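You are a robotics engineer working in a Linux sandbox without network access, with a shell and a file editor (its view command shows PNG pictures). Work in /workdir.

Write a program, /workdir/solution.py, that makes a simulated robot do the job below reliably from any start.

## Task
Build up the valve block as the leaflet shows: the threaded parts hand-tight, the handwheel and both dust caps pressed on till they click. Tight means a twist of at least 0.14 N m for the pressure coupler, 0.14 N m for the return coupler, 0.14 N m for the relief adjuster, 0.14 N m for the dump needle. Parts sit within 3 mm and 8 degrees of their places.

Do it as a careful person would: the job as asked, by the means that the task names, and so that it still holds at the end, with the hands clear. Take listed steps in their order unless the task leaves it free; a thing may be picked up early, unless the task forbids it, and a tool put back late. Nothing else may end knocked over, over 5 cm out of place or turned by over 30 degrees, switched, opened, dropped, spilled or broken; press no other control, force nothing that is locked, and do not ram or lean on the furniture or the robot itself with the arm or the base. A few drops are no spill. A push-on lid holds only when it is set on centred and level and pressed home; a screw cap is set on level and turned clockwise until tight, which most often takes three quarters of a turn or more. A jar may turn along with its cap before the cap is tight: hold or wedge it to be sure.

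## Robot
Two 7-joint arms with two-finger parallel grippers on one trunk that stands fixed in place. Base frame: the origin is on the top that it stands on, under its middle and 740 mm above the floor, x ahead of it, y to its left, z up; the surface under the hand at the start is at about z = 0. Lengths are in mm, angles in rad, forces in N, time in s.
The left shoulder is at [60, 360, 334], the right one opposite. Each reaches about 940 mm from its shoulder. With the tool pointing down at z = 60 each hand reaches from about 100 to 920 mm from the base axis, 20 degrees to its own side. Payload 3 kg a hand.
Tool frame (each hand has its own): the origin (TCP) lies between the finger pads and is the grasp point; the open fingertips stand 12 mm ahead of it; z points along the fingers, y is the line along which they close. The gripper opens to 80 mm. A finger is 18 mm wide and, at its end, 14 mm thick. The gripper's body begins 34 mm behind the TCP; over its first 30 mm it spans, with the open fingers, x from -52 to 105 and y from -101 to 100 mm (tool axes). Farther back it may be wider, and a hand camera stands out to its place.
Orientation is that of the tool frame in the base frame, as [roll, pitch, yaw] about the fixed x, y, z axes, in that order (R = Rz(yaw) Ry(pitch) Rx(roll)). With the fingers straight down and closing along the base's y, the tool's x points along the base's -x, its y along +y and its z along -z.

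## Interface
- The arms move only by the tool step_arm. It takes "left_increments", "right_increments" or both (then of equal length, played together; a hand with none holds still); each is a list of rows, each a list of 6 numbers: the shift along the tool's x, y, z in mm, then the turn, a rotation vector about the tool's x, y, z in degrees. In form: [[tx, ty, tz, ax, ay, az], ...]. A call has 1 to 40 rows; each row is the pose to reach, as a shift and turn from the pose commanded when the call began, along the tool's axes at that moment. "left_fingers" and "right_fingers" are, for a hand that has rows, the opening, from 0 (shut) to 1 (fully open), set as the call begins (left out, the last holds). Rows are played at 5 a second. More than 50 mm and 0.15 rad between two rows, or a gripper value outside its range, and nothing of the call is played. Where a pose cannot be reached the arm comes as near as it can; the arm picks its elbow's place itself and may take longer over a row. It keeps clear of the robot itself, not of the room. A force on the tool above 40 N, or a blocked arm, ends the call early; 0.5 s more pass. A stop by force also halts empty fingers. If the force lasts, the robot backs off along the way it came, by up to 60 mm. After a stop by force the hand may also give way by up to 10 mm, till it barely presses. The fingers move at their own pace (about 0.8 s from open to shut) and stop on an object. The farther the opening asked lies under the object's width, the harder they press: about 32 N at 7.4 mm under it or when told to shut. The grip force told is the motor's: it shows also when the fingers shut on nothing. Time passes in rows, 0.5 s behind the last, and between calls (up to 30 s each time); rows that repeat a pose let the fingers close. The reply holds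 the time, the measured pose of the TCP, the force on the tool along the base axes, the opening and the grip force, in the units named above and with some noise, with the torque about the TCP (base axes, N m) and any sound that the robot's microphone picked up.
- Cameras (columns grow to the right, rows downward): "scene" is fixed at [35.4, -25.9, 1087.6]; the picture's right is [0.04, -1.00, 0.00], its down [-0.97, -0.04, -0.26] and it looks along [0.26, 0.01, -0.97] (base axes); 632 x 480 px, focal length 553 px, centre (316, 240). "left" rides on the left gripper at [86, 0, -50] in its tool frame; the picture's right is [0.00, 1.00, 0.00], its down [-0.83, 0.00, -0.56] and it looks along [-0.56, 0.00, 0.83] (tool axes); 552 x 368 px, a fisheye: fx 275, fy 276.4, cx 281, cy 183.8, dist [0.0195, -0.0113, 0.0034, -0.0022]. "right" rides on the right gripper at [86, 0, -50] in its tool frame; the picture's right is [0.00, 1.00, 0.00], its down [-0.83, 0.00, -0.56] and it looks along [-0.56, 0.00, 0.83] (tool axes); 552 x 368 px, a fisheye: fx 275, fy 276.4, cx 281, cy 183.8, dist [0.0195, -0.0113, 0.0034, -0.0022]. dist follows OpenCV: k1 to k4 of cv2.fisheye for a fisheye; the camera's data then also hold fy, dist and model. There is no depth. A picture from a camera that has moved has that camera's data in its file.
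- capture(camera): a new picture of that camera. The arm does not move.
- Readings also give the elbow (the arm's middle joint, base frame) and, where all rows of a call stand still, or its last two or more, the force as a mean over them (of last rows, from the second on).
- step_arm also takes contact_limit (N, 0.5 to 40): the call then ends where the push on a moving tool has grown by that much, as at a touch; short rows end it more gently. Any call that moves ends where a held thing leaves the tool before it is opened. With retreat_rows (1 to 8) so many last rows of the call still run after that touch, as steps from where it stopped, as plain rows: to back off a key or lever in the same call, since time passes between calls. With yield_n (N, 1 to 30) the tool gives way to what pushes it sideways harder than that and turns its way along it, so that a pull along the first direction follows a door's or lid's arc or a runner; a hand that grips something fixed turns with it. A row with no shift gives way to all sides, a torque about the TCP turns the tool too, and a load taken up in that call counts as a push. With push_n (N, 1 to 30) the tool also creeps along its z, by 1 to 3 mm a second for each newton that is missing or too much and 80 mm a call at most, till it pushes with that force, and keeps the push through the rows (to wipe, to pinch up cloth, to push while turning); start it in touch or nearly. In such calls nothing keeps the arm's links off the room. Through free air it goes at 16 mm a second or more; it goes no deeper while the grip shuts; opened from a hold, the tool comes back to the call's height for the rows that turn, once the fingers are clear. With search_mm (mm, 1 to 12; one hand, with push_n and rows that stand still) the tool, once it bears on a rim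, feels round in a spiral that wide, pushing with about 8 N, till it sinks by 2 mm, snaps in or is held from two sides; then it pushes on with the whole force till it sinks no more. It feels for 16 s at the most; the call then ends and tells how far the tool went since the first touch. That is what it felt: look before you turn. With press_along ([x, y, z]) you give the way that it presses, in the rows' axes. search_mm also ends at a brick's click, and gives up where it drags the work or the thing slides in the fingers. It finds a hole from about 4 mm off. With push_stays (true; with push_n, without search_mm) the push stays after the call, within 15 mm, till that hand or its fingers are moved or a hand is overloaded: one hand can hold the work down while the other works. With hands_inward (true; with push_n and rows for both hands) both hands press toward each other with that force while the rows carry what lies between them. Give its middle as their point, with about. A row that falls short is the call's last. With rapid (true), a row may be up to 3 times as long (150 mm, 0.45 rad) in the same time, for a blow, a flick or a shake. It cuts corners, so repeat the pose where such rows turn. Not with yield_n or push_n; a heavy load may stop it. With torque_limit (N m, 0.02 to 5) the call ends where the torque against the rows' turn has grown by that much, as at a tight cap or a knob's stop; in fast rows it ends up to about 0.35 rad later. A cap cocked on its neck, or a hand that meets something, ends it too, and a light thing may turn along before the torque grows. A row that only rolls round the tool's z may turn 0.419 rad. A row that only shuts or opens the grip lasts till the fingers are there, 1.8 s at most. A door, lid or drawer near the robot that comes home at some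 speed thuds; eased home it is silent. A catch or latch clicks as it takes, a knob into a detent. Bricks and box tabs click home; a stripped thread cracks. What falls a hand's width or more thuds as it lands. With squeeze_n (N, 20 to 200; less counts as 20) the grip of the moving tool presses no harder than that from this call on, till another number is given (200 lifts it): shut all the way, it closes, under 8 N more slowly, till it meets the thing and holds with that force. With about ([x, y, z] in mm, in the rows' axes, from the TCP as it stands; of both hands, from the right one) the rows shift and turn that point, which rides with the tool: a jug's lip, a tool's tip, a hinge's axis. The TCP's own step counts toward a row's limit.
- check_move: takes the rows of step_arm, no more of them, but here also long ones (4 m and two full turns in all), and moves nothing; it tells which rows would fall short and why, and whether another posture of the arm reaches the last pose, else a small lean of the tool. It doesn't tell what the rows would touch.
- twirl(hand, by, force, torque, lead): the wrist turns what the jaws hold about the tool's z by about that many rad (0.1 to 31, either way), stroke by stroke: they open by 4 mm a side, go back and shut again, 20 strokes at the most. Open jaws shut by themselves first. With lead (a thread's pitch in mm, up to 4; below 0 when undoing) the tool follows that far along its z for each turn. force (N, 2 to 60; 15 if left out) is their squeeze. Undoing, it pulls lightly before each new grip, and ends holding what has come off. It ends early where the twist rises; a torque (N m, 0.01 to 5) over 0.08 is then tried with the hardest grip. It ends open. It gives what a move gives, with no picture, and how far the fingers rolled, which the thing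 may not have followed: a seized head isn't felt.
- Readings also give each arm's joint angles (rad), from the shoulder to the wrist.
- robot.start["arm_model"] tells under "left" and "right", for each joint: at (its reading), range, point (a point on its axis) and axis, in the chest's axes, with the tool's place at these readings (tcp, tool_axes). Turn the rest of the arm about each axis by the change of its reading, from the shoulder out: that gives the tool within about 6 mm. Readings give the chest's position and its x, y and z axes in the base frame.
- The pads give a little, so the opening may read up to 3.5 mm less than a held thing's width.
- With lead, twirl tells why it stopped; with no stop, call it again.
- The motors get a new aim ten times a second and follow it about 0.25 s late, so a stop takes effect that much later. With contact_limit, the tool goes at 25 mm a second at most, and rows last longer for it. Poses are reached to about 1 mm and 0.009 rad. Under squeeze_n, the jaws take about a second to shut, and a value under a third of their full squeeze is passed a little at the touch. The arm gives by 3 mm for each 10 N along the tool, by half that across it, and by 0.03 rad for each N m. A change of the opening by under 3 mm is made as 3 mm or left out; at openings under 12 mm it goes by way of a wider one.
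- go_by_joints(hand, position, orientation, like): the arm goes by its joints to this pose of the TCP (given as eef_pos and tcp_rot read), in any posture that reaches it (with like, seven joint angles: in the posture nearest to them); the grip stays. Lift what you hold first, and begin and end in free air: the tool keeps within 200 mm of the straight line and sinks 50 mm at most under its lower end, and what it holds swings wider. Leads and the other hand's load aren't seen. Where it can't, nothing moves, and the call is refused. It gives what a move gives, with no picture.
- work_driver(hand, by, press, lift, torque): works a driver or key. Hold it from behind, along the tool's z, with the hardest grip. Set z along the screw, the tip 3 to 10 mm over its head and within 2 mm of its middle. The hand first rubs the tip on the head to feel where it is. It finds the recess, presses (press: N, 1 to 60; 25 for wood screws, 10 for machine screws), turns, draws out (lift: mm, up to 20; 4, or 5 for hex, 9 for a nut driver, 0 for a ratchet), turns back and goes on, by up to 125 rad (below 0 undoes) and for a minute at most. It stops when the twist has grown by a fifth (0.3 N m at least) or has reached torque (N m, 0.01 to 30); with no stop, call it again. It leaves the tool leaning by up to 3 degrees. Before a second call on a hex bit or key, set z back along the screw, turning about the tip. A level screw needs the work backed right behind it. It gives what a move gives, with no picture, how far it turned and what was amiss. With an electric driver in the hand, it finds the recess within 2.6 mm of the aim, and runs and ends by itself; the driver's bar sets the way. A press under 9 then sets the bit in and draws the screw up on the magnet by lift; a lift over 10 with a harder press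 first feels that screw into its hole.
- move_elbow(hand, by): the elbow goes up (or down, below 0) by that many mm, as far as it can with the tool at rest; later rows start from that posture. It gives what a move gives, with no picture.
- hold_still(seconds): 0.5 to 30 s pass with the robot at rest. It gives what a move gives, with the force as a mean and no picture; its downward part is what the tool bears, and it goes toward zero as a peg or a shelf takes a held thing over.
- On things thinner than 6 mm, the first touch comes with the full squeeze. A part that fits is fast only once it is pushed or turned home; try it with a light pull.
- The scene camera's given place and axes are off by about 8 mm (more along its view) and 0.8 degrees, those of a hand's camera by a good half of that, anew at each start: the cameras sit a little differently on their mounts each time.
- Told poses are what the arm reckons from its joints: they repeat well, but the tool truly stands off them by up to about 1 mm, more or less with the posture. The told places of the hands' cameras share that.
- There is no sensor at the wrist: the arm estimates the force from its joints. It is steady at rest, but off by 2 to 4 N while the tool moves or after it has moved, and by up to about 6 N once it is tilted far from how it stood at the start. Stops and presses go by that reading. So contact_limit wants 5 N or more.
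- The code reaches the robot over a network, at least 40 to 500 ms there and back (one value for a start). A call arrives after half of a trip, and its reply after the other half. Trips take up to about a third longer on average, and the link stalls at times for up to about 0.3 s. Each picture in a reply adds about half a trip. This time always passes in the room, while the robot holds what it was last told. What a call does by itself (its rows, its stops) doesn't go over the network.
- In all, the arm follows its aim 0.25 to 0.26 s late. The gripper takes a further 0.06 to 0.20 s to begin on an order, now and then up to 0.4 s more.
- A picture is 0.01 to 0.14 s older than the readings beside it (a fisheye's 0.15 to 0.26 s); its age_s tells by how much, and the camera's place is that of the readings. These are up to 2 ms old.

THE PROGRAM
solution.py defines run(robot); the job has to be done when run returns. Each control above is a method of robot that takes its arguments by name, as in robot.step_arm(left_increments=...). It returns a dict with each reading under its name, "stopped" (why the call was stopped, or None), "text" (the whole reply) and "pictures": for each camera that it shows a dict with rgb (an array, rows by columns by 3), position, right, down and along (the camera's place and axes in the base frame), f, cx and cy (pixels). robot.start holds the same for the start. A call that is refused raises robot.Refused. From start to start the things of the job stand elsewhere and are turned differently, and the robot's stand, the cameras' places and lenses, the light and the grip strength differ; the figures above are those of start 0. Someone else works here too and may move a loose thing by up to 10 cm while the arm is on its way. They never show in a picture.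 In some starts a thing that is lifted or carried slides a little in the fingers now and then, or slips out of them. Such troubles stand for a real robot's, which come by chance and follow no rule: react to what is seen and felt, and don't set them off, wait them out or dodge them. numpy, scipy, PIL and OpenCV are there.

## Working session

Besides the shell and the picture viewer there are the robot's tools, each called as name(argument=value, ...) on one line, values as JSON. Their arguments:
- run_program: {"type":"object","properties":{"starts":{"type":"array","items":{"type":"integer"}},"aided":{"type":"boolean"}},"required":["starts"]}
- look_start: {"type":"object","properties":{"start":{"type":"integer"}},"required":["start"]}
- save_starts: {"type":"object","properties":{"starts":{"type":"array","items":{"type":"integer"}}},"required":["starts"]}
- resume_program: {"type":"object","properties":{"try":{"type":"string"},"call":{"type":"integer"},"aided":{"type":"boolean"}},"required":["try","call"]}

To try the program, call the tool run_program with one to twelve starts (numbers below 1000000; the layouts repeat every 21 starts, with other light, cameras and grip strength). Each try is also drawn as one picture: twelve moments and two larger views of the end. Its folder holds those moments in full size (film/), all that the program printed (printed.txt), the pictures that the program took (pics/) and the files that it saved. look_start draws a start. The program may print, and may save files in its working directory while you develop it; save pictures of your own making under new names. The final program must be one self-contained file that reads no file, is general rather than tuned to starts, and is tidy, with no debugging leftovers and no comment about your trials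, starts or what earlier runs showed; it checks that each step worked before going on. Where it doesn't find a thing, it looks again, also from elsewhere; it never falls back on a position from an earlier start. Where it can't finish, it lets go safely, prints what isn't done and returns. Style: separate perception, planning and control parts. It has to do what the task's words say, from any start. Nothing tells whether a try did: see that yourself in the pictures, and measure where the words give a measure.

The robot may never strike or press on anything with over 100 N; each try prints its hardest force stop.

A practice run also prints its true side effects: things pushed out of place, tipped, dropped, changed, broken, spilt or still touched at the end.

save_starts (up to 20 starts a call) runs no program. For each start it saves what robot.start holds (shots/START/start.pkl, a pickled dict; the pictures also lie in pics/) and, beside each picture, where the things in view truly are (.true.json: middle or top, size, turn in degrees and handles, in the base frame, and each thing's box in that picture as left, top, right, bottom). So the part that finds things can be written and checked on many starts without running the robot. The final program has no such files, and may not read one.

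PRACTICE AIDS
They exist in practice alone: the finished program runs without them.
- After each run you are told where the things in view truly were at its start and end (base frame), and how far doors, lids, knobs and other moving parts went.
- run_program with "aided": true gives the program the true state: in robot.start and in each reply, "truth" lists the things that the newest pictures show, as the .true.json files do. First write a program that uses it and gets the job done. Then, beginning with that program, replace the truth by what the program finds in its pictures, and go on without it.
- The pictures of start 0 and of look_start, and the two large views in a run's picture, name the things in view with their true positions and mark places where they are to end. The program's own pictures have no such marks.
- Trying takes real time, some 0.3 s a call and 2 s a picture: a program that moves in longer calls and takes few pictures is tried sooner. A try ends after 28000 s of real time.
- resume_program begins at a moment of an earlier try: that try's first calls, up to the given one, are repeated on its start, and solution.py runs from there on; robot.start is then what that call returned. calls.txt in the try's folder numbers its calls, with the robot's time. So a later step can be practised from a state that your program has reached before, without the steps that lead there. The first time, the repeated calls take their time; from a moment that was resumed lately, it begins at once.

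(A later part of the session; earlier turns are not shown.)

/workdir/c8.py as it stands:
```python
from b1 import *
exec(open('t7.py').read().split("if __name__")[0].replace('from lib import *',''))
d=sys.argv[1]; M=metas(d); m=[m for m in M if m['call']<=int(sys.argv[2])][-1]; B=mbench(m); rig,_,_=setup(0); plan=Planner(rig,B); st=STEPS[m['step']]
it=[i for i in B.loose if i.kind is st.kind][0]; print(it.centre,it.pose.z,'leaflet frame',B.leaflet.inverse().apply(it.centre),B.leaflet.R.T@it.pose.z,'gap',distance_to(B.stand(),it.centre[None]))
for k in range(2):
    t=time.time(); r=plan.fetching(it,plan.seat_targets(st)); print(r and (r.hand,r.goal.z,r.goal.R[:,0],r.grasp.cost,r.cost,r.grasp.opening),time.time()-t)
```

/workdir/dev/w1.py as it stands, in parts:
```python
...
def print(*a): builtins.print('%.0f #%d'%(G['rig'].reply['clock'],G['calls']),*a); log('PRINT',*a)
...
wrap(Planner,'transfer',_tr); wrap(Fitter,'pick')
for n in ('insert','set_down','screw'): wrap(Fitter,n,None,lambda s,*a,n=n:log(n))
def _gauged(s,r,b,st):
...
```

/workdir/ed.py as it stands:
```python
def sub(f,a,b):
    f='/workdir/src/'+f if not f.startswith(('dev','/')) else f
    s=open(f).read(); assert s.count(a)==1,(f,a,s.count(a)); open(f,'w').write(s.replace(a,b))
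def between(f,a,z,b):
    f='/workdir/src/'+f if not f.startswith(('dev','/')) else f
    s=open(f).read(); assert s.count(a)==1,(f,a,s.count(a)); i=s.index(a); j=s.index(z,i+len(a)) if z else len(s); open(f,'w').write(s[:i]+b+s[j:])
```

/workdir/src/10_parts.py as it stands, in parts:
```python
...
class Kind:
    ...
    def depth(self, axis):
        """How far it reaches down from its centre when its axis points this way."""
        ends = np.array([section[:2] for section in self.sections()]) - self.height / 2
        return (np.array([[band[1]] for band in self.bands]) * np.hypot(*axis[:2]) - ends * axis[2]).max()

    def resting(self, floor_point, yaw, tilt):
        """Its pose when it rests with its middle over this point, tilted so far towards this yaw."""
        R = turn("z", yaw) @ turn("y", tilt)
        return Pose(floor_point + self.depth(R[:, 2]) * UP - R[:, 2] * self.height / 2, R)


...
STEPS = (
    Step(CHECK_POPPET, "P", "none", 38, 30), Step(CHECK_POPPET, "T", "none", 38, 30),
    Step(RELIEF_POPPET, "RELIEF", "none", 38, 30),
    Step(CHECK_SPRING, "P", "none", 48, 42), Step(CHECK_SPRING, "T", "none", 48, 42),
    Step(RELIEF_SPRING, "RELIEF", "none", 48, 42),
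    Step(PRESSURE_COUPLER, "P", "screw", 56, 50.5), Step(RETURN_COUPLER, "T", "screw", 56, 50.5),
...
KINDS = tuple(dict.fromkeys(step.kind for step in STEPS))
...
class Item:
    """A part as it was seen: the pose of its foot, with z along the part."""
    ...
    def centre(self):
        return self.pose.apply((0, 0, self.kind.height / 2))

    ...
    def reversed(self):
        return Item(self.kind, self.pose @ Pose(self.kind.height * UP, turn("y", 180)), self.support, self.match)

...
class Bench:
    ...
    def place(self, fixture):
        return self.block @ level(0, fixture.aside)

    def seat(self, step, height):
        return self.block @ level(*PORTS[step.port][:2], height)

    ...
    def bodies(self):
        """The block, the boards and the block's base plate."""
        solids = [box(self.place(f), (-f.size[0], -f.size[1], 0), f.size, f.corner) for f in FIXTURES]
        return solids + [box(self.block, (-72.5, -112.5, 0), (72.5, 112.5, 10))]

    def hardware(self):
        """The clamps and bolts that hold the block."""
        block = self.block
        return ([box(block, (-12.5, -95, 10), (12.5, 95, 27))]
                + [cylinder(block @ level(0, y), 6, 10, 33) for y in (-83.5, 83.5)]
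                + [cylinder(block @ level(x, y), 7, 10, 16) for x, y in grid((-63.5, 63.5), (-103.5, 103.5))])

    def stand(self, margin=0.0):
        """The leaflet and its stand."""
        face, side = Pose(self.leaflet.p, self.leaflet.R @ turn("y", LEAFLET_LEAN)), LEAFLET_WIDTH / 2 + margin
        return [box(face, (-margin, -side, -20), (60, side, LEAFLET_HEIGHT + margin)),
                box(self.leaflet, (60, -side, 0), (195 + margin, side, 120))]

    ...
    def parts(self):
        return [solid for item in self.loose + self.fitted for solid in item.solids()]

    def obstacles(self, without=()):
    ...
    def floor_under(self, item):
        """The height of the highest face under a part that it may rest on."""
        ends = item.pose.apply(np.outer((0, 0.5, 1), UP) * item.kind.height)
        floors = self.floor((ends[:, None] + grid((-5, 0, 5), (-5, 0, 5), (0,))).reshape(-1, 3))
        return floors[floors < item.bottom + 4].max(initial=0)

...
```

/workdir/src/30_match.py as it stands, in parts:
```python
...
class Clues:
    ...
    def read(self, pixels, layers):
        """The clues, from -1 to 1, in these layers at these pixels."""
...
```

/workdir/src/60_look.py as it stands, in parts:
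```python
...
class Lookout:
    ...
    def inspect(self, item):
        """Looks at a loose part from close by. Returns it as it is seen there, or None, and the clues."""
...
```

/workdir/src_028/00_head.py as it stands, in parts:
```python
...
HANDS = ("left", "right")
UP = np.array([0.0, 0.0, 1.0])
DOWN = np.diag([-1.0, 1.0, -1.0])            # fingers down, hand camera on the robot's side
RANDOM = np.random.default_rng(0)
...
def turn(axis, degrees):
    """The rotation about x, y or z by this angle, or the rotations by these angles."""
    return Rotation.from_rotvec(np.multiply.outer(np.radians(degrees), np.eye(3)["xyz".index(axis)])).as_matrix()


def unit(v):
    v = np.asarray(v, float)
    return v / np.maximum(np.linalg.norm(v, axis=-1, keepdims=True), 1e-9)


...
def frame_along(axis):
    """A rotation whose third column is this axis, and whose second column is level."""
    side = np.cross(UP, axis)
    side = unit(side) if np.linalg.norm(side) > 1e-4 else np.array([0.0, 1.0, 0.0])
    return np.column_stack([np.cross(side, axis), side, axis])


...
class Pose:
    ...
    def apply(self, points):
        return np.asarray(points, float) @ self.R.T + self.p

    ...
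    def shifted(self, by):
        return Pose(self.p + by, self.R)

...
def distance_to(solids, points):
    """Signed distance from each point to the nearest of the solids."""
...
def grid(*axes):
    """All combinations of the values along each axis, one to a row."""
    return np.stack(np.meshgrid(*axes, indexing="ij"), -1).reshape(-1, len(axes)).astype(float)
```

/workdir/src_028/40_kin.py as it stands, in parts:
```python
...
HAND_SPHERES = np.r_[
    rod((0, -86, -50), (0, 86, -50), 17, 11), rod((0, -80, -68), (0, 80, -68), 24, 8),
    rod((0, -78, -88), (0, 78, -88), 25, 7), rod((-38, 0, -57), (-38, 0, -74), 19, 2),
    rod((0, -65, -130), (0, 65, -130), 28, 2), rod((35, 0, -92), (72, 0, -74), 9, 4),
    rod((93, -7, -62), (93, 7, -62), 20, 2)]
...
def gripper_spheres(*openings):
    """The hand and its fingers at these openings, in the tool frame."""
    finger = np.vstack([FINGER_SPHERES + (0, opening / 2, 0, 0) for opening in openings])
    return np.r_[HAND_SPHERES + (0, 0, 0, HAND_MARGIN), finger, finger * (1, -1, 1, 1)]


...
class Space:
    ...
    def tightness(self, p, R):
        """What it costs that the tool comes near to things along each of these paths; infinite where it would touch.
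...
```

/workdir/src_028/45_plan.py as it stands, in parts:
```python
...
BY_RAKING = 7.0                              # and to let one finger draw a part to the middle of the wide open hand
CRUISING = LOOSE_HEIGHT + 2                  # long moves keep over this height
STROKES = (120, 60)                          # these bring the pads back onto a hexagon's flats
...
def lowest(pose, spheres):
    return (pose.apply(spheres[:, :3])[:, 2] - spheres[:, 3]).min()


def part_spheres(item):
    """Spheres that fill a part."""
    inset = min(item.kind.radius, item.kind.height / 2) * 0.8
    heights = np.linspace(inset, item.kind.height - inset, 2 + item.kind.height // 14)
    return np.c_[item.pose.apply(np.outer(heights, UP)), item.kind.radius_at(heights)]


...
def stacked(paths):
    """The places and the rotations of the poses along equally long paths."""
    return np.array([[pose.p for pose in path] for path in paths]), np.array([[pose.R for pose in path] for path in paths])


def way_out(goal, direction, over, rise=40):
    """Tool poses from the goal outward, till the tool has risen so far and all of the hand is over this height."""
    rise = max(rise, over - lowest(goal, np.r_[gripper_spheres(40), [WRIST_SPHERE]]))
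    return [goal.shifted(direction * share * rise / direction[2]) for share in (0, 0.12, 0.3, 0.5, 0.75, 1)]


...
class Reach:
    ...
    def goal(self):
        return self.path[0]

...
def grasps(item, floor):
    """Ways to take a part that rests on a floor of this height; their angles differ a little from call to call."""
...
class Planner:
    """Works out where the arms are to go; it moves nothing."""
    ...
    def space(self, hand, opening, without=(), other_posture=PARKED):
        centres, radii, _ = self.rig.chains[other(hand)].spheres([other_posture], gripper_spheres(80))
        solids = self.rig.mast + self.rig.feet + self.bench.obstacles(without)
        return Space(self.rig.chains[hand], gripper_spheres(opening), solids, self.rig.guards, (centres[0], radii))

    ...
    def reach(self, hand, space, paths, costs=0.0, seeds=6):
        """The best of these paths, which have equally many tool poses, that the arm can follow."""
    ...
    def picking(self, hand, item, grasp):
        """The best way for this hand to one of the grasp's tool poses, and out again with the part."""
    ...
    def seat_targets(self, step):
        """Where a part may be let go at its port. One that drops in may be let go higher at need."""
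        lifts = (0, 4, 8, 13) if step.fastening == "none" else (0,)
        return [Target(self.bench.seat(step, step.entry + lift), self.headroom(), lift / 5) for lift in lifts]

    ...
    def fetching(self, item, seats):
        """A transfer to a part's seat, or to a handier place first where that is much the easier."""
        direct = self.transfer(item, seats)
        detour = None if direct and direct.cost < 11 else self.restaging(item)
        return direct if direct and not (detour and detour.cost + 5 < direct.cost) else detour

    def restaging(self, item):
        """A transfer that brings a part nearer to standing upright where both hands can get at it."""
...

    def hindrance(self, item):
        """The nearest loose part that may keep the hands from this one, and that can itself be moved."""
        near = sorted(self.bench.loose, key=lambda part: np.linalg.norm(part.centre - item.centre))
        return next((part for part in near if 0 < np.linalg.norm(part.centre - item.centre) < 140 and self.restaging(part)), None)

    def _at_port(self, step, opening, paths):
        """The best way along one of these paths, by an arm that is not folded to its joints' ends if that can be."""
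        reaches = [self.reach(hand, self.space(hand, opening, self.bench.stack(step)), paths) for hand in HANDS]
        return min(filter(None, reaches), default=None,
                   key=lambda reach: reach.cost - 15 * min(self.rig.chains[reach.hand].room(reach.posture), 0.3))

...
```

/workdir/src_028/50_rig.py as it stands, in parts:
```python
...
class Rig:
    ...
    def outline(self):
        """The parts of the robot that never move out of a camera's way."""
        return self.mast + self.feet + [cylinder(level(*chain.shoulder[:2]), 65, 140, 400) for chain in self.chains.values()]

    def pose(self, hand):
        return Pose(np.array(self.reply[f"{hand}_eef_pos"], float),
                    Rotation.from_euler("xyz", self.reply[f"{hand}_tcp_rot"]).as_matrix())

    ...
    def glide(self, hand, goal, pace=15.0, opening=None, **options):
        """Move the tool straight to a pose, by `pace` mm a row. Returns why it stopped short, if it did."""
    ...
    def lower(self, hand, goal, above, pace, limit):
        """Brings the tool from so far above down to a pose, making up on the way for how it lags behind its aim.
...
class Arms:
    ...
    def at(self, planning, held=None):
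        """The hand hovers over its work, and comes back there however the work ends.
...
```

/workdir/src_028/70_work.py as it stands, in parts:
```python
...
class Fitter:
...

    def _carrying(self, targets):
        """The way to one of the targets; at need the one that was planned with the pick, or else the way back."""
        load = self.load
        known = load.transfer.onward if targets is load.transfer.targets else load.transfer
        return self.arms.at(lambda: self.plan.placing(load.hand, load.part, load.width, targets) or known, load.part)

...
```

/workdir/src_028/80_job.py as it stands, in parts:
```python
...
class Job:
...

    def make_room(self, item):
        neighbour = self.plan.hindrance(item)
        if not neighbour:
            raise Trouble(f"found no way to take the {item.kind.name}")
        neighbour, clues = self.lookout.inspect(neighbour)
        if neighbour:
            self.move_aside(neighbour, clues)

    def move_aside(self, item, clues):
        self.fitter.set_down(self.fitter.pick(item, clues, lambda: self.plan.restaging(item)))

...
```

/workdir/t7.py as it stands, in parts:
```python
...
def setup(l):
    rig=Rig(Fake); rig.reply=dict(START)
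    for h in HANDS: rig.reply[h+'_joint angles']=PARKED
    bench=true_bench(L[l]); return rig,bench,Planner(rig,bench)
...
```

View /workdir/v/a.png

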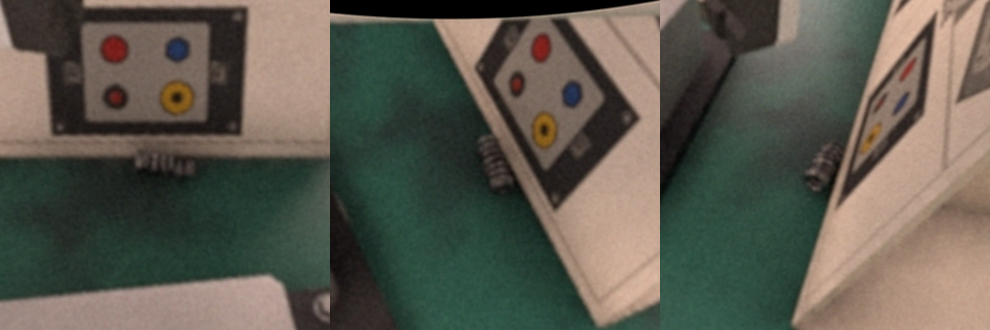

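```bash
cd /workdir && export OMP_NUM_THREADS=1; cat > e1.py <<'E'
from ed import sub
sub('45_plan.py','''    def _at_port(self, step, opening, paths):''','''    def nudging(self, item):
        """A way for one finger of the open hand to push a part out of a tight place. The path starts where the push ends."""
        ways, lengths = turn("z", np.arange(0, 360, 5))[:, :, 0], np.linspace(NUDGE, 0, 4)
        solids, spheres = self.rig.outline() + self.bench.obstacles([item]), part_spheres(item)
        gaps = distance_to(solids, spheres[:, :3] + (ways[:, None] * lengths[:, None])[:, :, None]) - spheres[:, 3]
        ways = ways[(gaps > np.minimum(gaps[:, -1:], 0) - 1).all((1, 2))]
        fingers, floor, paths, costs = gripper_spheres(80)[len(HAND_SPHERES):], self.bench.floor_under(item), [], []
        for way in RANDOM.choice(ways, 1500) if len(ways) else ():
            yaw, pitch, roll = RANDOM.uniform((0, -25, -40), (360, 55, 40))
            tool = Pose(np.zeros(3), turn("z", yaw) @ turn("y", pitch) @ turn("x", roll) @ DOWN)
            tip = min(tool.apply(grid((0,), (-47, 47), (8,))), key=lambda tip: tip[2])
            behind = (item.kind.depth(frame_along(way).T @ item.pose.z) + 17) * way
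            start = tool.shifted((item.centre - behind - tip) * (1, 1, 0) + (floor + 2.5 - lowest(tool, fingers)) * UP)
            paths.append([start.shifted(length * way) for length in lengths[:-1]] + way_out(start, UP, CRUISING))
            costs.append(-min(distance_to(solids, (item.centre + NUDGE * way + 60 * UP)[None])[0], 100) / 10)
        if paths:
            costs = costs + self.space(HANDS[0], 80).tightness(*stacked([path[3:] for path in paths]))
        reaches = [self.reach(hand, self.space(hand, 80, [item]), paths, costs) for hand in HANDS]
        return min(filter(None, reaches), key=lambda reach: reach.cost, default=None)

    def _at_port(self, step, opening, paths):''')
sub('45_plan.py','CRUISING = LOOSE','NUDGE = 75.0                                 # how far a finger pushes a part that lies where no grasp fits\nCRUISING = LOOSE')
E
python e1.py; cat > e6.py <<'E'
exec(open('c8.py').read().split('for k in range(2)')[0])
for k in range(3):
    t=time.time(); r=plan.nudging(it); print(r and (r.hand,r.goal.p,r.path[3].p,r.goal.z,r.goal.R[:,0],r.cost),time.time()-t)
E
python e6.py runs/028_start7 357
```

```text
[446.  -21.9   6.8] [0.23 0.97 0.  ] leaflet frame [ -11.51 -110.13    6.8 ] [0.12 0.99 0.  ] gap [13.34]
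('left', array([454.67, -31.63,  44.54]), array([461.21,  43.09,  44.54]), array([ 0.34,  0.48, -0.81]), array([-0.89,  0.45, -0.1 ]), np.float64(9.411114323866911)) 3.219325542449951
('right', array([448.61, -17.47,  43.84]), array([442.07, -92.19,  43.84]), array([ 0.64, -0.36, -0.68]), array([0.76, 0.4 , 0.51]), np.float64(-2.0897856419229)) 3.241436004638672
('left', array([441.  , -20.04,  32.92]), array([447.53,  54.67,  32.92]), array([ 0.52,  0.23, -0.82]), array([ 0.85, -0.21,  0.48]), np.float64(-1.6872713816901999)) 3.292306423187256
```

```bash
cd /workdir && export OMP_NUM_THREADS=1; cat > e7.py <<'E'
from t7 import *
from multiprocessing import Pool
def one(seed):
    g=np.random.default_rng(seed); l=int(g.integers(21)); rig,B,plan=setup(l); n=int(g.integers(13))
    for st in STEPS[:n+1]:
        it=[i for i in B.loose if i.kind is st.kind][0]; B.loose.remove(it); src=it.centre
        if st is not STEPS[n]: B.fitted.append(Item(st.kind,B.seat(st,st.home)))
    k=st.kind; obs=rig.outline()+B.bodies()+B.hardware()+B.stand(2)+B.parts()
    while True:
        p=(src+(B.block.p-src)*g.uniform(0,1.1)+g.normal(0,50,3))*(1,1,0); f=B.floor(p[None])[0]
        tilt=90+k.lean if k.height>k.radius*2 else g.choice([0,180]); it=Item(k,k.resting(p+f*UP,g.uniform(0,360),tilt))
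        def free(it):
            s=part_spheres(it); return (distance_to(obs,s[:,:3])>np.minimum(s[:,3],it.centre[2]-f-2)-0.2).all() and np.ptp(B.floor(s[:,:3]))==0 and B.floor(s[:1,:3])[0]==f
        if not free(it) or f>15: continue
        way=np.cross(it.pose.z,UP) if not it.stands else turn('z',g.uniform(0,360))[:,0]
        for s in range(150):
            nx=Item(k,it.pose.shifted(unit(way)))
            if not free(nx): break
            it=nx
        if s<149 and np.ptp(B.floor(part_spheres(nx)[:,:3]+unit(way)*3))==0 or s<149 and f==0: break
    B.loose.append(it); out=[]; t=time.process_time()
    for a in range(4):
        r=plan.fetching(it,plan.seat_targets(st)) or plan.fetching(it,plan.seat_targets(st))
        if r: out.append('ok%.0f'%r.cost); break
        if a==0 and plan.hindrance(it): out.append('(neighbour)')
        r=plan.nudging(it) or plan.nudging(it)
        if not r: out.append('STUCK'); break
        out.append('nudge%.0f'%r.cost); B.loose.remove(it); it0=it; it=Item(k,it.pose.shifted((r.goal.p-r.path[3].p)*0.93)); B.loose.append(it)
    c=(it0 if len(out)>1 and 'it0' in dir() else it)
    return seed,l,k.name,c.centre.round(),(c.centre-B.block.p).round()[:2],'leaf %.0f'%distance_to(B.stand(),c.centre[None])[0],out,round(time.process_time()-t)
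if __name__=='__main__':
    R=[]
    for r in Pool(2).imap_unordered(one,eval(sys.argv[1])):
        R.append(r)
        if len(r[6])>1 or r[6][0][:2]!='ok': print(*r,flush=True)
    print(len(R))
E
timeout 570 python e7.py "range(60)"
```

```text
1 9 pressure coupler [ 114. -273.   15.] [-126.  -43.] leaf 332 ['(neighbour)', 'STUCK'] 24
3 17 check poppet [373.  37.   6.] [ 83. 117.] leaf 84 ['(neighbour)', 'nudge-3', 'ok13'] 16
7 19 relief adjuster [ 294. -307.   16.] [   4. -127.] leaf 230 ['(neighbour)', 'nudge-4', 'ok17'] 20
11 2 check poppet [203. 132.   6.] [-87.  12.] leaf 239 ['nudge-1', 'ok14'] 18
12 12 check spring [355. 106.   7.] [ 65. 236.] leaf 118 ['(neighbour)', 'nudge-4', 'ok5'] 17
16 11 return coupler [447. 143.  13.] [157. 123.] leaf 26 ['nudge-1', 'nudge-3', 'nudge-4', 'ok12'] 38
24 8 check spring [207. -46.   7.] [-83. -66.] leaf 241 ['(neighbour)', 'nudge0', 'STUCK'] 32
25 10 relief poppet [ 484. -263.    7.] [194. -83.] leaf 13 ['(neighbour)', 'nudge0', 'ok4'] 29
27 0 dump needle [ 366. -326.   12.] [  76. -246.] leaf 103 ['(neighbour)', 'nudge-4', 'ok4'] 15
32 18 relief poppet [246.  99.  17.] [-44.  79.] leaf 242 ['(neighbour)', 'STUCK'] 13
28 13 pressure dust cap [  71. -258.    9.] [-169.  -28.] leaf 353 ['STUCK'] 51
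33 18 relief spring [370.  48.   8.] [80. 28.] leaf 128 ['nudge-2', 'ok12'] 27
34 1 check poppet [479.  44.   6.] [189.  74.] leaf 20 ['(neighbour)', 'nudge2', 'nudge6', 'nudge-4', 'ok9'] 36
36 8 relief poppet [209.  77.   7.] [-81.  57.] leaf 241 ['(neighbour)', 'STUCK'] 13
35 2 check spring [356. 416.   7.] [ 66. 296.] leaf 141 ['(neighbour)', 'nudge-2', 'nudge-6', 'ok4'] 41
40 11 dump needle [ 249. -123.   12.] [ -41. -143.] leaf 218 ['nudge-6', 'ok6'] 13
41 13 return dust cap [ 172. -389.   12.] [ -68. -159.] leaf 252 ['STUCK'] 69
43 10 relief adjuster [ 316. -311.   16.] [  26. -131.] leaf 176 ['(neighbour)', 'nudge-4', 'ok16'] 17
```

```bash
cd /workdir && export OMP_NUM_THREADS=1; cat > e1.py <<'E'
from ed import sub, between
between('45_plan.py','    def nudging(self, item):','    def _at_port','''    def nudging(self, item):
        """A way for one finger of the open hand to push a part out of a tight place. The path starts where the push ends."""
        ways, lengths = turn("z", np.arange(0, 360, 5))[:, :, 0], np.linspace(RANDOM.uniform(*NUDGE), 0, 4)
        solids, spheres = self.rig.outline() + self.bench.obstacles([item]), part_spheres(item)
        gaps = distance_to(solids, spheres[:, :3] + (ways[:, None] * lengths[:, None])[:, :, None]) - spheres[:, 3]
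        ways = ways[(gaps > np.minimum(gaps[:, -1:], 0) - 1).all((1, 2))]
        if not len(ways):
            return None
        ways, floor, paths = RANDOM.choice(ways, 2000), self.bench.floor_under(item), []
        for way, (yaw, pitch, roll) in zip(ways, RANDOM.uniform((0, -30, -45), (360, 60, 45), (len(ways), 3))):
            tool = Pose(np.zeros(3), turn("z", yaw) @ turn("y", pitch) @ turn("x", roll) @ DOWN)
            tip = min(tool.apply(grid((0,), (-47, 47), (8,))), key=lambda tip: tip[2])
            behind = (item.kind.depth(frame_along(way).T @ item.pose.z) + 17) * way
            start = tool.shifted((item.centre - behind - tip) * (1, 1, 0) + (floor + 2.5 - lowest(tool, gripper_spheres(80))) * UP)
            paths.append([start.shifted(length * way) for length in lengths[:-1]] + way_out(start, UP, CRUISING))
        room = distance_to(solids, (item.centre + lengths[0] * ways)[:, None] + np.outer((0, 50), UP))
        costs = self.space(HANDS[0], 80).tightness(*stacked([path[3:] for path in paths])) - np.minimum(room, 100).sum(1) / 15
        reaches = [self.reach(hand, self.space(hand, 80, [item]), paths, costs + RANDOM.uniform(0, 5, len(costs))) for hand in HANDS]
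        return min(filter(None, reaches), key=lambda reach: reach.cost, default=None)

''')
sub('45_plan.py','NUDGE = 75.0                                 #','NUDGE = (35.0, 90.0)                         #')
E
python e1.py; sed -i 's/r=plan.nudging(it) or plan.nudging(it)/r=plan.nudging(it) or plan.nudging(it) or plan.nudging(it) or plan.nudging(it)/; s/for a in range(4):/for a in range(5):/' e7.py; timeout 570 python e7.py "[1,24,32,36,41,28,16,34,35,11,33,3]"
```

```text
1 9 pressure coupler [ 114. -273.   15.] [-126.  -43.] leaf 332 ['(neighbour)', 'STUCK'] 30
32 18 relief poppet [246.  99.  17.] [-44.  79.] leaf 242 ['(neighbour)', 'STUCK'] 17
24 8 check spring [207. -13.   7.] [-83. -33.] leaf 242 ['(neighbour)', 'nudge2', 'nudge2', 'STUCK'] 58
36 8 relief poppet [209.  77.   7.] [-81.  57.] leaf 241 ['(neighbour)', 'nudge17', 'STUCK'] 28
41 13 return dust cap [ 172. -389.   12.] [ -68. -159.] leaf 252 ['STUCK'] 75
28 13 pressure dust cap [  71. -258.    9.] [-169.  -28.] leaf 353 ['STUCK'] 58
34 1 check poppet [407.  -1.   6.] [117.  29.] leaf 81 ['(neighbour)', 'nudge3', 'ok18'] 12
16 11 return coupler [459. -72.  13.] [169. -92.] leaf 18 ['nudge5', 'nudge-2', 'ok5'] 48
11 2 check poppet [203. 132.   6.] [-87.  12.] leaf 239 ['nudge-2', 'ok16'] 17
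35 2 check spring [356. 375.   7.] [ 66. 255.] leaf 111 ['(neighbour)', 'nudge0', 'nudge8', 'nudge-2', 'ok12'] 55
3 17 check poppet [373.  37.   6.] [ 83. 117.] leaf 84 ['(neighbour)', 'nudge0', 'ok13'] 16
33 18 relief spring [370. 106.   8.] [80. 86.] leaf 119 ['nudge0', 'nudge1', 'ok4'] 31
12
```

```bash
cd /workdir && export OMP_NUM_THREADS=1; cat > e8.py <<'E'
from t7 import *
l,name,x,y,yaw=int(sys.argv[1]),sys.argv[2],*map(float,sys.argv[3:6]); rig,B,plan=setup(l); k=[k for k in KINDS if k.name==name][0]
st=[s for s in STEPS if s.kind is k][0]; p=B.block.p+(x,y,0); B.loose=[i for i in B.loose if np.linalg.norm(i.centre-p)>130]
f=B.floor(p[None])[0]; it=Item(k,k.resting(p+f*UP,yaw,90+k.lean)); B.loose.append(it); print(it.centre)
G=sorted((g for e in ([it,it.reversed()] if k.reversible else [it]) for g in grasps(e,f)),key=lambda g:g.cost); print(len(G)); n=0
for g in G:
    sp=plan.space('right',g.opening,[it]); sp.tool_spheres=gripper_spheres(*np.arange(g.opening,g.width,-25))
    t=sp.tightness(*stacked([[x] for x in g.tools]))
    if np.isfinite(t).any() and n<25:
        n+=1; r=[plan.picking(h,it,g) for h in HANDS]; print('%.1f w%.0f o%.0f'%(g.cost,g.width,g.opening),g.tools[0].z,g.tools[0].R[:,0],t.min().round(1),[x and round(x.cost,1) for x in r])
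print(n)
E
python e8.py 8 "check spring" -80 -30 90; python e8.py 8 "check spring" -84 -30 75;  python e8.py 8 "relief poppet" -81.5 57 90
```

```text
[210.  -10.    6.8]
693
9.2 w32 o46 [ 0.24 -0.   -0.97] [-0.97  0.   -0.24] 11.4 [np.float64(13.5), np.float64(14.0)]
9.2 w32 o46 [ 0.22  0.   -0.98] [0.98 0.   0.22] 4.3 [np.float64(5.5), np.float64(5.9)]
10.2 w32 o46 [ 0.72 -0.   -0.69] [ 0.69 -0.    0.72] 4.5 [None, None]
10.2 w32 o46 [ 0.68  0.   -0.73] [0.73 0.   0.68] 5.8 [None, None]
4
[206.  -10.    6.8]
693
0
[208.5   77.     7.38]
366
9.2 w42 o56 [ 0.28 -0.   -0.96] [ 0.96 -0.    0.28] 1.2 [None, np.float64(2.4)]
9.2 w42 o56 [ 0.24 -0.   -0.97] [-0.97  0.   -0.24] 6.9 [np.float64(11.4), np.float64(8.6)]
9.5 w42 o56 [ 0.4  -0.   -0.92] [-0.92  0.   -0.4 ] 5.3 [np.float64(10.4), None]
10.2 w42 o56 [ 0.72 -0.   -0.69] [ 0.69 -0.    0.72] 1.3 [None, None]
4
```

```bash
cd /workdir && export OMP_NUM_THREADS=1; cat > e1.py <<'E'
from ed import sub, between
between('45_plan.py','    def hindrance(self, item):','    def nudging','''    def hindrance(self, item):
        """The nearest loose part that may keep the hands from this one, and that can itself be moved."""
        near = [part for part in self.bench.loose if 0 < np.linalg.norm(part.centre - item.centre) < 140]
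        alone = Planner(self.rig, replace(self.bench, loose=[item]))
        if near and (alone.restaging(item) or not self.nudging(item)):
            return next(filter(self.restaging, sorted(near, key=lambda part: np.linalg.norm(part.centre - item.centre))), None)
        return None

''')
sub('70_work.py','''    def _carrying(self, targets):''','''    def nudge(self, item):
        """Pushes a loose part with one finger to where there is more room to take it."""
        rig = self.rig
        with self.arms.at(lambda: self.plan.nudging(item)) as reach:
            hand, start = reach.hand, reach.path[NUDGE_POSES - 1]
            rig.fingers(hand, 80)
            if rig.lower(hand, start, 25 * UP, 5, 8) < 1.5:
                rig.glide(hand, reach.goal, 5, contact_limit=8)
                item.pose = item.pose.shifted((rig.pose(hand).p - start.p) * (0.9, 0.9, 0))
                rig.glide(hand, start)

    def _carrying(self, targets):''')
sub('45_plan.py','NUDGE = (35.0, 90.0)                         #','NUDGE, NUDGE_POSES = (35.0, 90.0), 4         #')
sub('45_plan.py','np.linspace(RANDOM.uniform(*NUDGE), 0, 4)','np.linspace(RANDOM.uniform(*NUDGE), 0, NUDGE_POSES)')
sub('45_plan.py','path[3:]','path[NUDGE_POSES - 1:]')
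between('80_job.py','    def make_room(self, item):','    def move_aside','''    def make_room(self, item):
        """Moves a neighbour aside that keeps the hands from a part, or else the part itself."""
        neighbour = self.plan.hindrance(item)
        if not neighbour:
            return self.fitter.nudge(item)
        neighbour, clues = self.lookout.inspect(neighbour)
        if neighbour:
            self.move_aside(neighbour, clues)

''')
E
python e1.py; sed -i "s/for n in ('insert','set_down','screw')/for n in ('insert','set_down','screw','nudge')/" dev/w1.py; grep -n "PRINT\|stop\|!!" runs/028_start14/log.txt | cut -c1-260 | head -50
```

```text
20:  301.7 #167 PRINT check poppet at P: forced drop
46:  345.0 #200     step_arm left [318.4 -44.5  84.5] yaw165 w 0.0 F [1.8, -0.1, -0.6] M [0.09, 0.11, 0.11]  stopped in row 23 (left hand): contact 
64:  395.7 #239     step_arm left [355.5  40.8  21.7] yaw68 w 24.2 F [0.8, -1.7, -0.3] M [0.18, 0.09, 0.04]  stopped in row 5 (left hand): contact 
67:  397.9 #240 PRINT check poppet at T: the hand did not get all the way down to the check poppet
76:  433.1 #260     step_arm right [356.8  40.4  20.6] yaw-112 w 24.4 F [-0.5, -2.1, 0.3] M [0.24, -0.18, 0.16]  stopped in row 5 (right hand): contact 
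79:  435.4 #261 PRINT check poppet at T: the hand did not get all the way down to the check poppet
99:  727.7 #431 PRINT check poppet at T: forced drop
149:  948.3 #520     step_arm left [ 318.9 -116.    84.4] yaw30 w 0.0 F [1.0, -1.8, 0.5] M [0.13, 0.22, 0.27]  stopped in row 23 (left hand): contact 
173:  993.8 #548 PRINT relief poppet at RELIEF: forced drop
219: 1152.1 #635     step_arm left [262.6 -44.   84.2] yaw30 w 0.0 F [0.9, -1.7, -0.7] M [0.14, 0.11, 0.25]  stopped in row 22 (left hand): contact 
242: 1192.4 #664 PRINT check spring at P: forced drop
268: 1237.0 #696     step_arm left [318.7 -45.   86.4] yaw15 w 0.0 F [0.6, -0.7, 0.2] M [-0.02, 0.21, -0.07]  stopped in row 20 (left hand): contact 
292: 1306.4 #745 PRINT check spring at T: forced drop
298: 1320.5 #752     step_arm left [ 318.4 -116.5   84.5] yaw90 w 0.0 F [0.1, -0.1, 0.9] M [-0.2, 0.02, -0.04]  stopped in row 23 (left hand): contact 
306: 1329.0 #760 PRINT check spring at T: it is not in its port
333: 1407.7 #812     step_arm left [ 318.1 -116.6   86.4] yaw90 w 0.0 F [-0.7, 0.6, -0.6] M [-0.07, -0.05, 0.18]  stopped in row 19 (left hand): contact 
366: 1462.5 #853     step_arm left [261.8 -44.5  86.4] yaw45 w 0.0 F [-1.1, -1.6, -1.1] M [0.12, 0.27, 0.07]  stopped in row 19 (left hand): contact 
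375: 1472.7 #862   !! go_by_joints left the robot refused: it found no way there; nothing moved [ 368.  -155.5  151.4] [1.45, 0.42, -0.41, 2.05, 0.08, 0.68, -1.38] [1.31, 1.17, -0.06, 0.85, 0.26, 1.01, -1.05]
376: 1474.6 #863   !! go_by_joints left the robot refused: it found no way there; nothing moved [ 333.1 -324.6  130.8] [1.39, 0.8, -0.25, 1.44, 0.18, 0.86, -1.22] [1.31, 1.17, -0.06, 0.85, 0.26, 1.01, -1.05]
395: 1534.2 #895     step_arm right [318.7 -44.  104.7] yaw-75 w 28.8 F [0.5, -1.5, -2.6] M [0.29, -0.15, 0.14]  stopped in row 16 (right hand): contact 
400: 1539.3 #899     step_arm right [320.1 -43.  120.1] yaw-75 w 28.8 F [-0.8, -1.2, 1.4] M [0.18, -0.24, 0.01]  stopped in row 6 (right hand): contact 
405: 1546.2 #903     step_arm right [318.5 -44.5 102.8] yaw-75 w 28.8 F [2.1, -1.3, -3.4] M [0.37, 0.02, -0.06]  stopped in row 17 (right hand): contact 
440: 1694.8 #940     step_arm right [318.3 -43.6 128.5] yaw-60 w 0.0 F [0.4, -2.2, 0.5] M [0.32, 0.07, 0.06]  stopped in row 19 (right hand): contact 
444: 1712.6 #948   !! go_by_joints left the robot refused: it found no way there; nothing moved [627.8  -4.  438.2] [0.09, 0.34, 0.44, 1.44, 0.34, 1.31, 0.36] [1.2, 0.84, 0.08, 1.36, 0.28, 1.25, 0.72]
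445: 1714.4 #949   !! go_by_joints left the robot refused: it found no way there; nothing moved [ 467.4 -203.6  278.4] [0.65, 0.59, 0.25, 1.4, 0.32, 1.28, 0.54] [1.2, 0.84, 0.08, 1.36, 0.28, 1.25, 0.72]
499: 1919.0 #1014     step_arm left [ 318.8 -116.3  118.5] yaw60 w 0.0 F [0.8, 0.0, 0.5] M [-0.02, 0.21, 0.11]  stopped in row 19 (left hand): contact 
517: 1946.5 #1037 PRINT relief adjuster at RELIEF: forced drop
537: 2019.3 #1088     step_arm right [261.9 -44.1  91. ] yaw-135 w 31.2 F [0.8, -2.4, 1.1] M [0.16, 0.05, 0.04]  stopped in row 16 (right hand): contact 
572: 2181.8 #1127     step_arm left [262.1 -43.8 100.5] yaw45 w 0.0 F [0.1, 1.2, 0.8] M [-0.23, 0.12, 0.07]  stopped in row 15 (left hand): contact 
592: 2228.8 #1159     step_arm right [ 261.4 -116.2   79.4] yaw15 w 23.8 F [-1.0, -0.9, 2.1] M [0.21, -0.22, 0.04]  stopped in row 13 (right hand): contact 
597: 2234.8 #1163     step_arm right [ 262.8 -115.5   81.4] yaw15 w 23.8 F [-0.7, -3.9, 2.6] M [0.37, -0.14, -0.02]  stopped in row 12 (right hand): contact 
602: 2240.9 #1167     step_arm right [ 261.3 -116.1   79.6] yaw15 w 23.8 F [-0.4, -2.4, 1.8] M [0.25, -0.01, 0.1]  stopped in row 13 (right hand): contact 
604: 2241.9 #1168     step_arm right [ 261.  -116.2   80.1] yaw15 w 23.8 F [1.8, -1.1, 0.3] M [0.2, 0.08, -0.03]  stopped in row 2 (right hand): the force on the tool passed its limit at 47 N (the readings are from after the stop); th 
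605: 2242.8 #1169     step_arm right [ 260.7 -116.2   80.8] yaw15 w 23.8 F [0.5, -0.6, -1.0] M [0.06, -0.1, -0.03]  stopped in row 2 (right hand): the force on the tool passed its limit at 48 N (the readings are from after the stop); th 
607: 2246.9 #1171     step_arm right [ 263.5 -116.4   84.1] yaw15 w 23.8 F [1.0, -2.9, -1.0] M [0.41, 0.03, -0.01]  stopped in row 11 (right hand): contact 
612: 2252.6 #1175     step_arm right [ 262.  -114.9   83.2] yaw15 w 23.8 F [-0.9, -1.7, 0.6] M [0.15, -0.12, 0.08]  stopped in row 11 (right hand): contact 
617: 2258.4 #1179     step_arm right [ 260.7 -116.    80.9] yaw15 w 23.8 F [-0.7, -1.9, 1.3] M [0.3, -0.07, 0.04]  stopped in row 12 (right hand): contact 
619: 2259.4 #1180     step_arm right [ 260.8 -116.2   81.6] yaw15 w 23.8 F [-3.0, -2.7, 4.3] M [0.14, -0.34, 0.03]  stopped in row 2 (right hand): the force on the tool passed its limit at 50 N (the readings are from after the stop); th 
622: 2263.9 #1183     step_arm right [ 264.1 -113.5   85. ] yaw15 w 23.8 F [2.3, -2.0, 1.4] M [0.23, 0.05, 0.1]  stopped in row 10 (right hand): contact 
627: 2270.1 #1187     step_arm right [ 260.3 -116.3   81.9] yaw15 w 23.8 F [-1.9, -2.2, -0.1] M [0.15, -0.04, -0.08]  stopped in row 12 (right hand): contact 
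629: 2271.0 #1188     step_arm right [ 260.2 -116.3   82.7] yaw15 w 23.5 F [-0.5, -3.3, 4.5] M [0.28, -0.11, -0.08]  stopped in row 2 (right hand): the force on the tool passed its limit at 50 N (the readings are from after the stop); th 
632: 2275.3 #1191     step_arm right [ 264.7 -116.1   86. ] yaw15 w 23.5 F [0.1, -0.9, -2.1] M [0.15, 0.04, 0.03]  stopped in row 9 (right hand): contact 
637: 2280.9 #1195     step_arm right [ 261.4 -113.4   85.7] yaw15 w 23.5 F [1.2, -3.5, 3.1] M [0.39, -0.03, 0.02]  stopped in row 9 (right hand): contact 
642: 2286.3 #1199     step_arm right [ 263.3 -116.7   85.9] yaw15 w 23.5 F [-1.3, -3.0, -0.3] M [0.4, -0.29, 0.13]  stopped in row 9 (right hand): contact 
647: 2291.6 #1203     step_arm right [ 261.9 -115.7   85.7] yaw15 w 23.5 F [-0.5, -2.4, 2.5] M [0.37, -0.07, 0.05]  stopped in row 9 (right hand): contact 
706: 2525.0 #1267     step_arm left [ 261.8 -116.4  110.8] yaw-135 w 0.0 F [0.3, -0.1, 0.3] M [0.19, 0.09, 0.3]  stopped in row 14 (left hand): contact 
734: 2611.4 #1315     step_arm left [ 262.5 -116.9  117. ] yaw45 w 0.0 F [0.0, -2.2, 0.5] M [0.22, -0.04, 0.32]  stopped in row 10 (left hand): contact 
735: 2616.7 #1316     step_arm left [ 262.7 -116.3  115.9] yaw45 w 0.0 F [1.0, 0.0, 2.0] M [0.16, 0.07, 0.34] {'heard': 'snap'} stopped in row 24 (left hand): contact 
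753: 2656.9 #1341 PRINT pressure dust cap at P: forced drop
780: 2722.9 #1392     step_arm right [318.8 -43.3 140.1] yaw-90 w 0.0 F [-1.4, -1.4, 3.0] M [0.17, -0.13, -0.01] {'heard': 'snap'} stopped in row 11 (right hand): contact 
```

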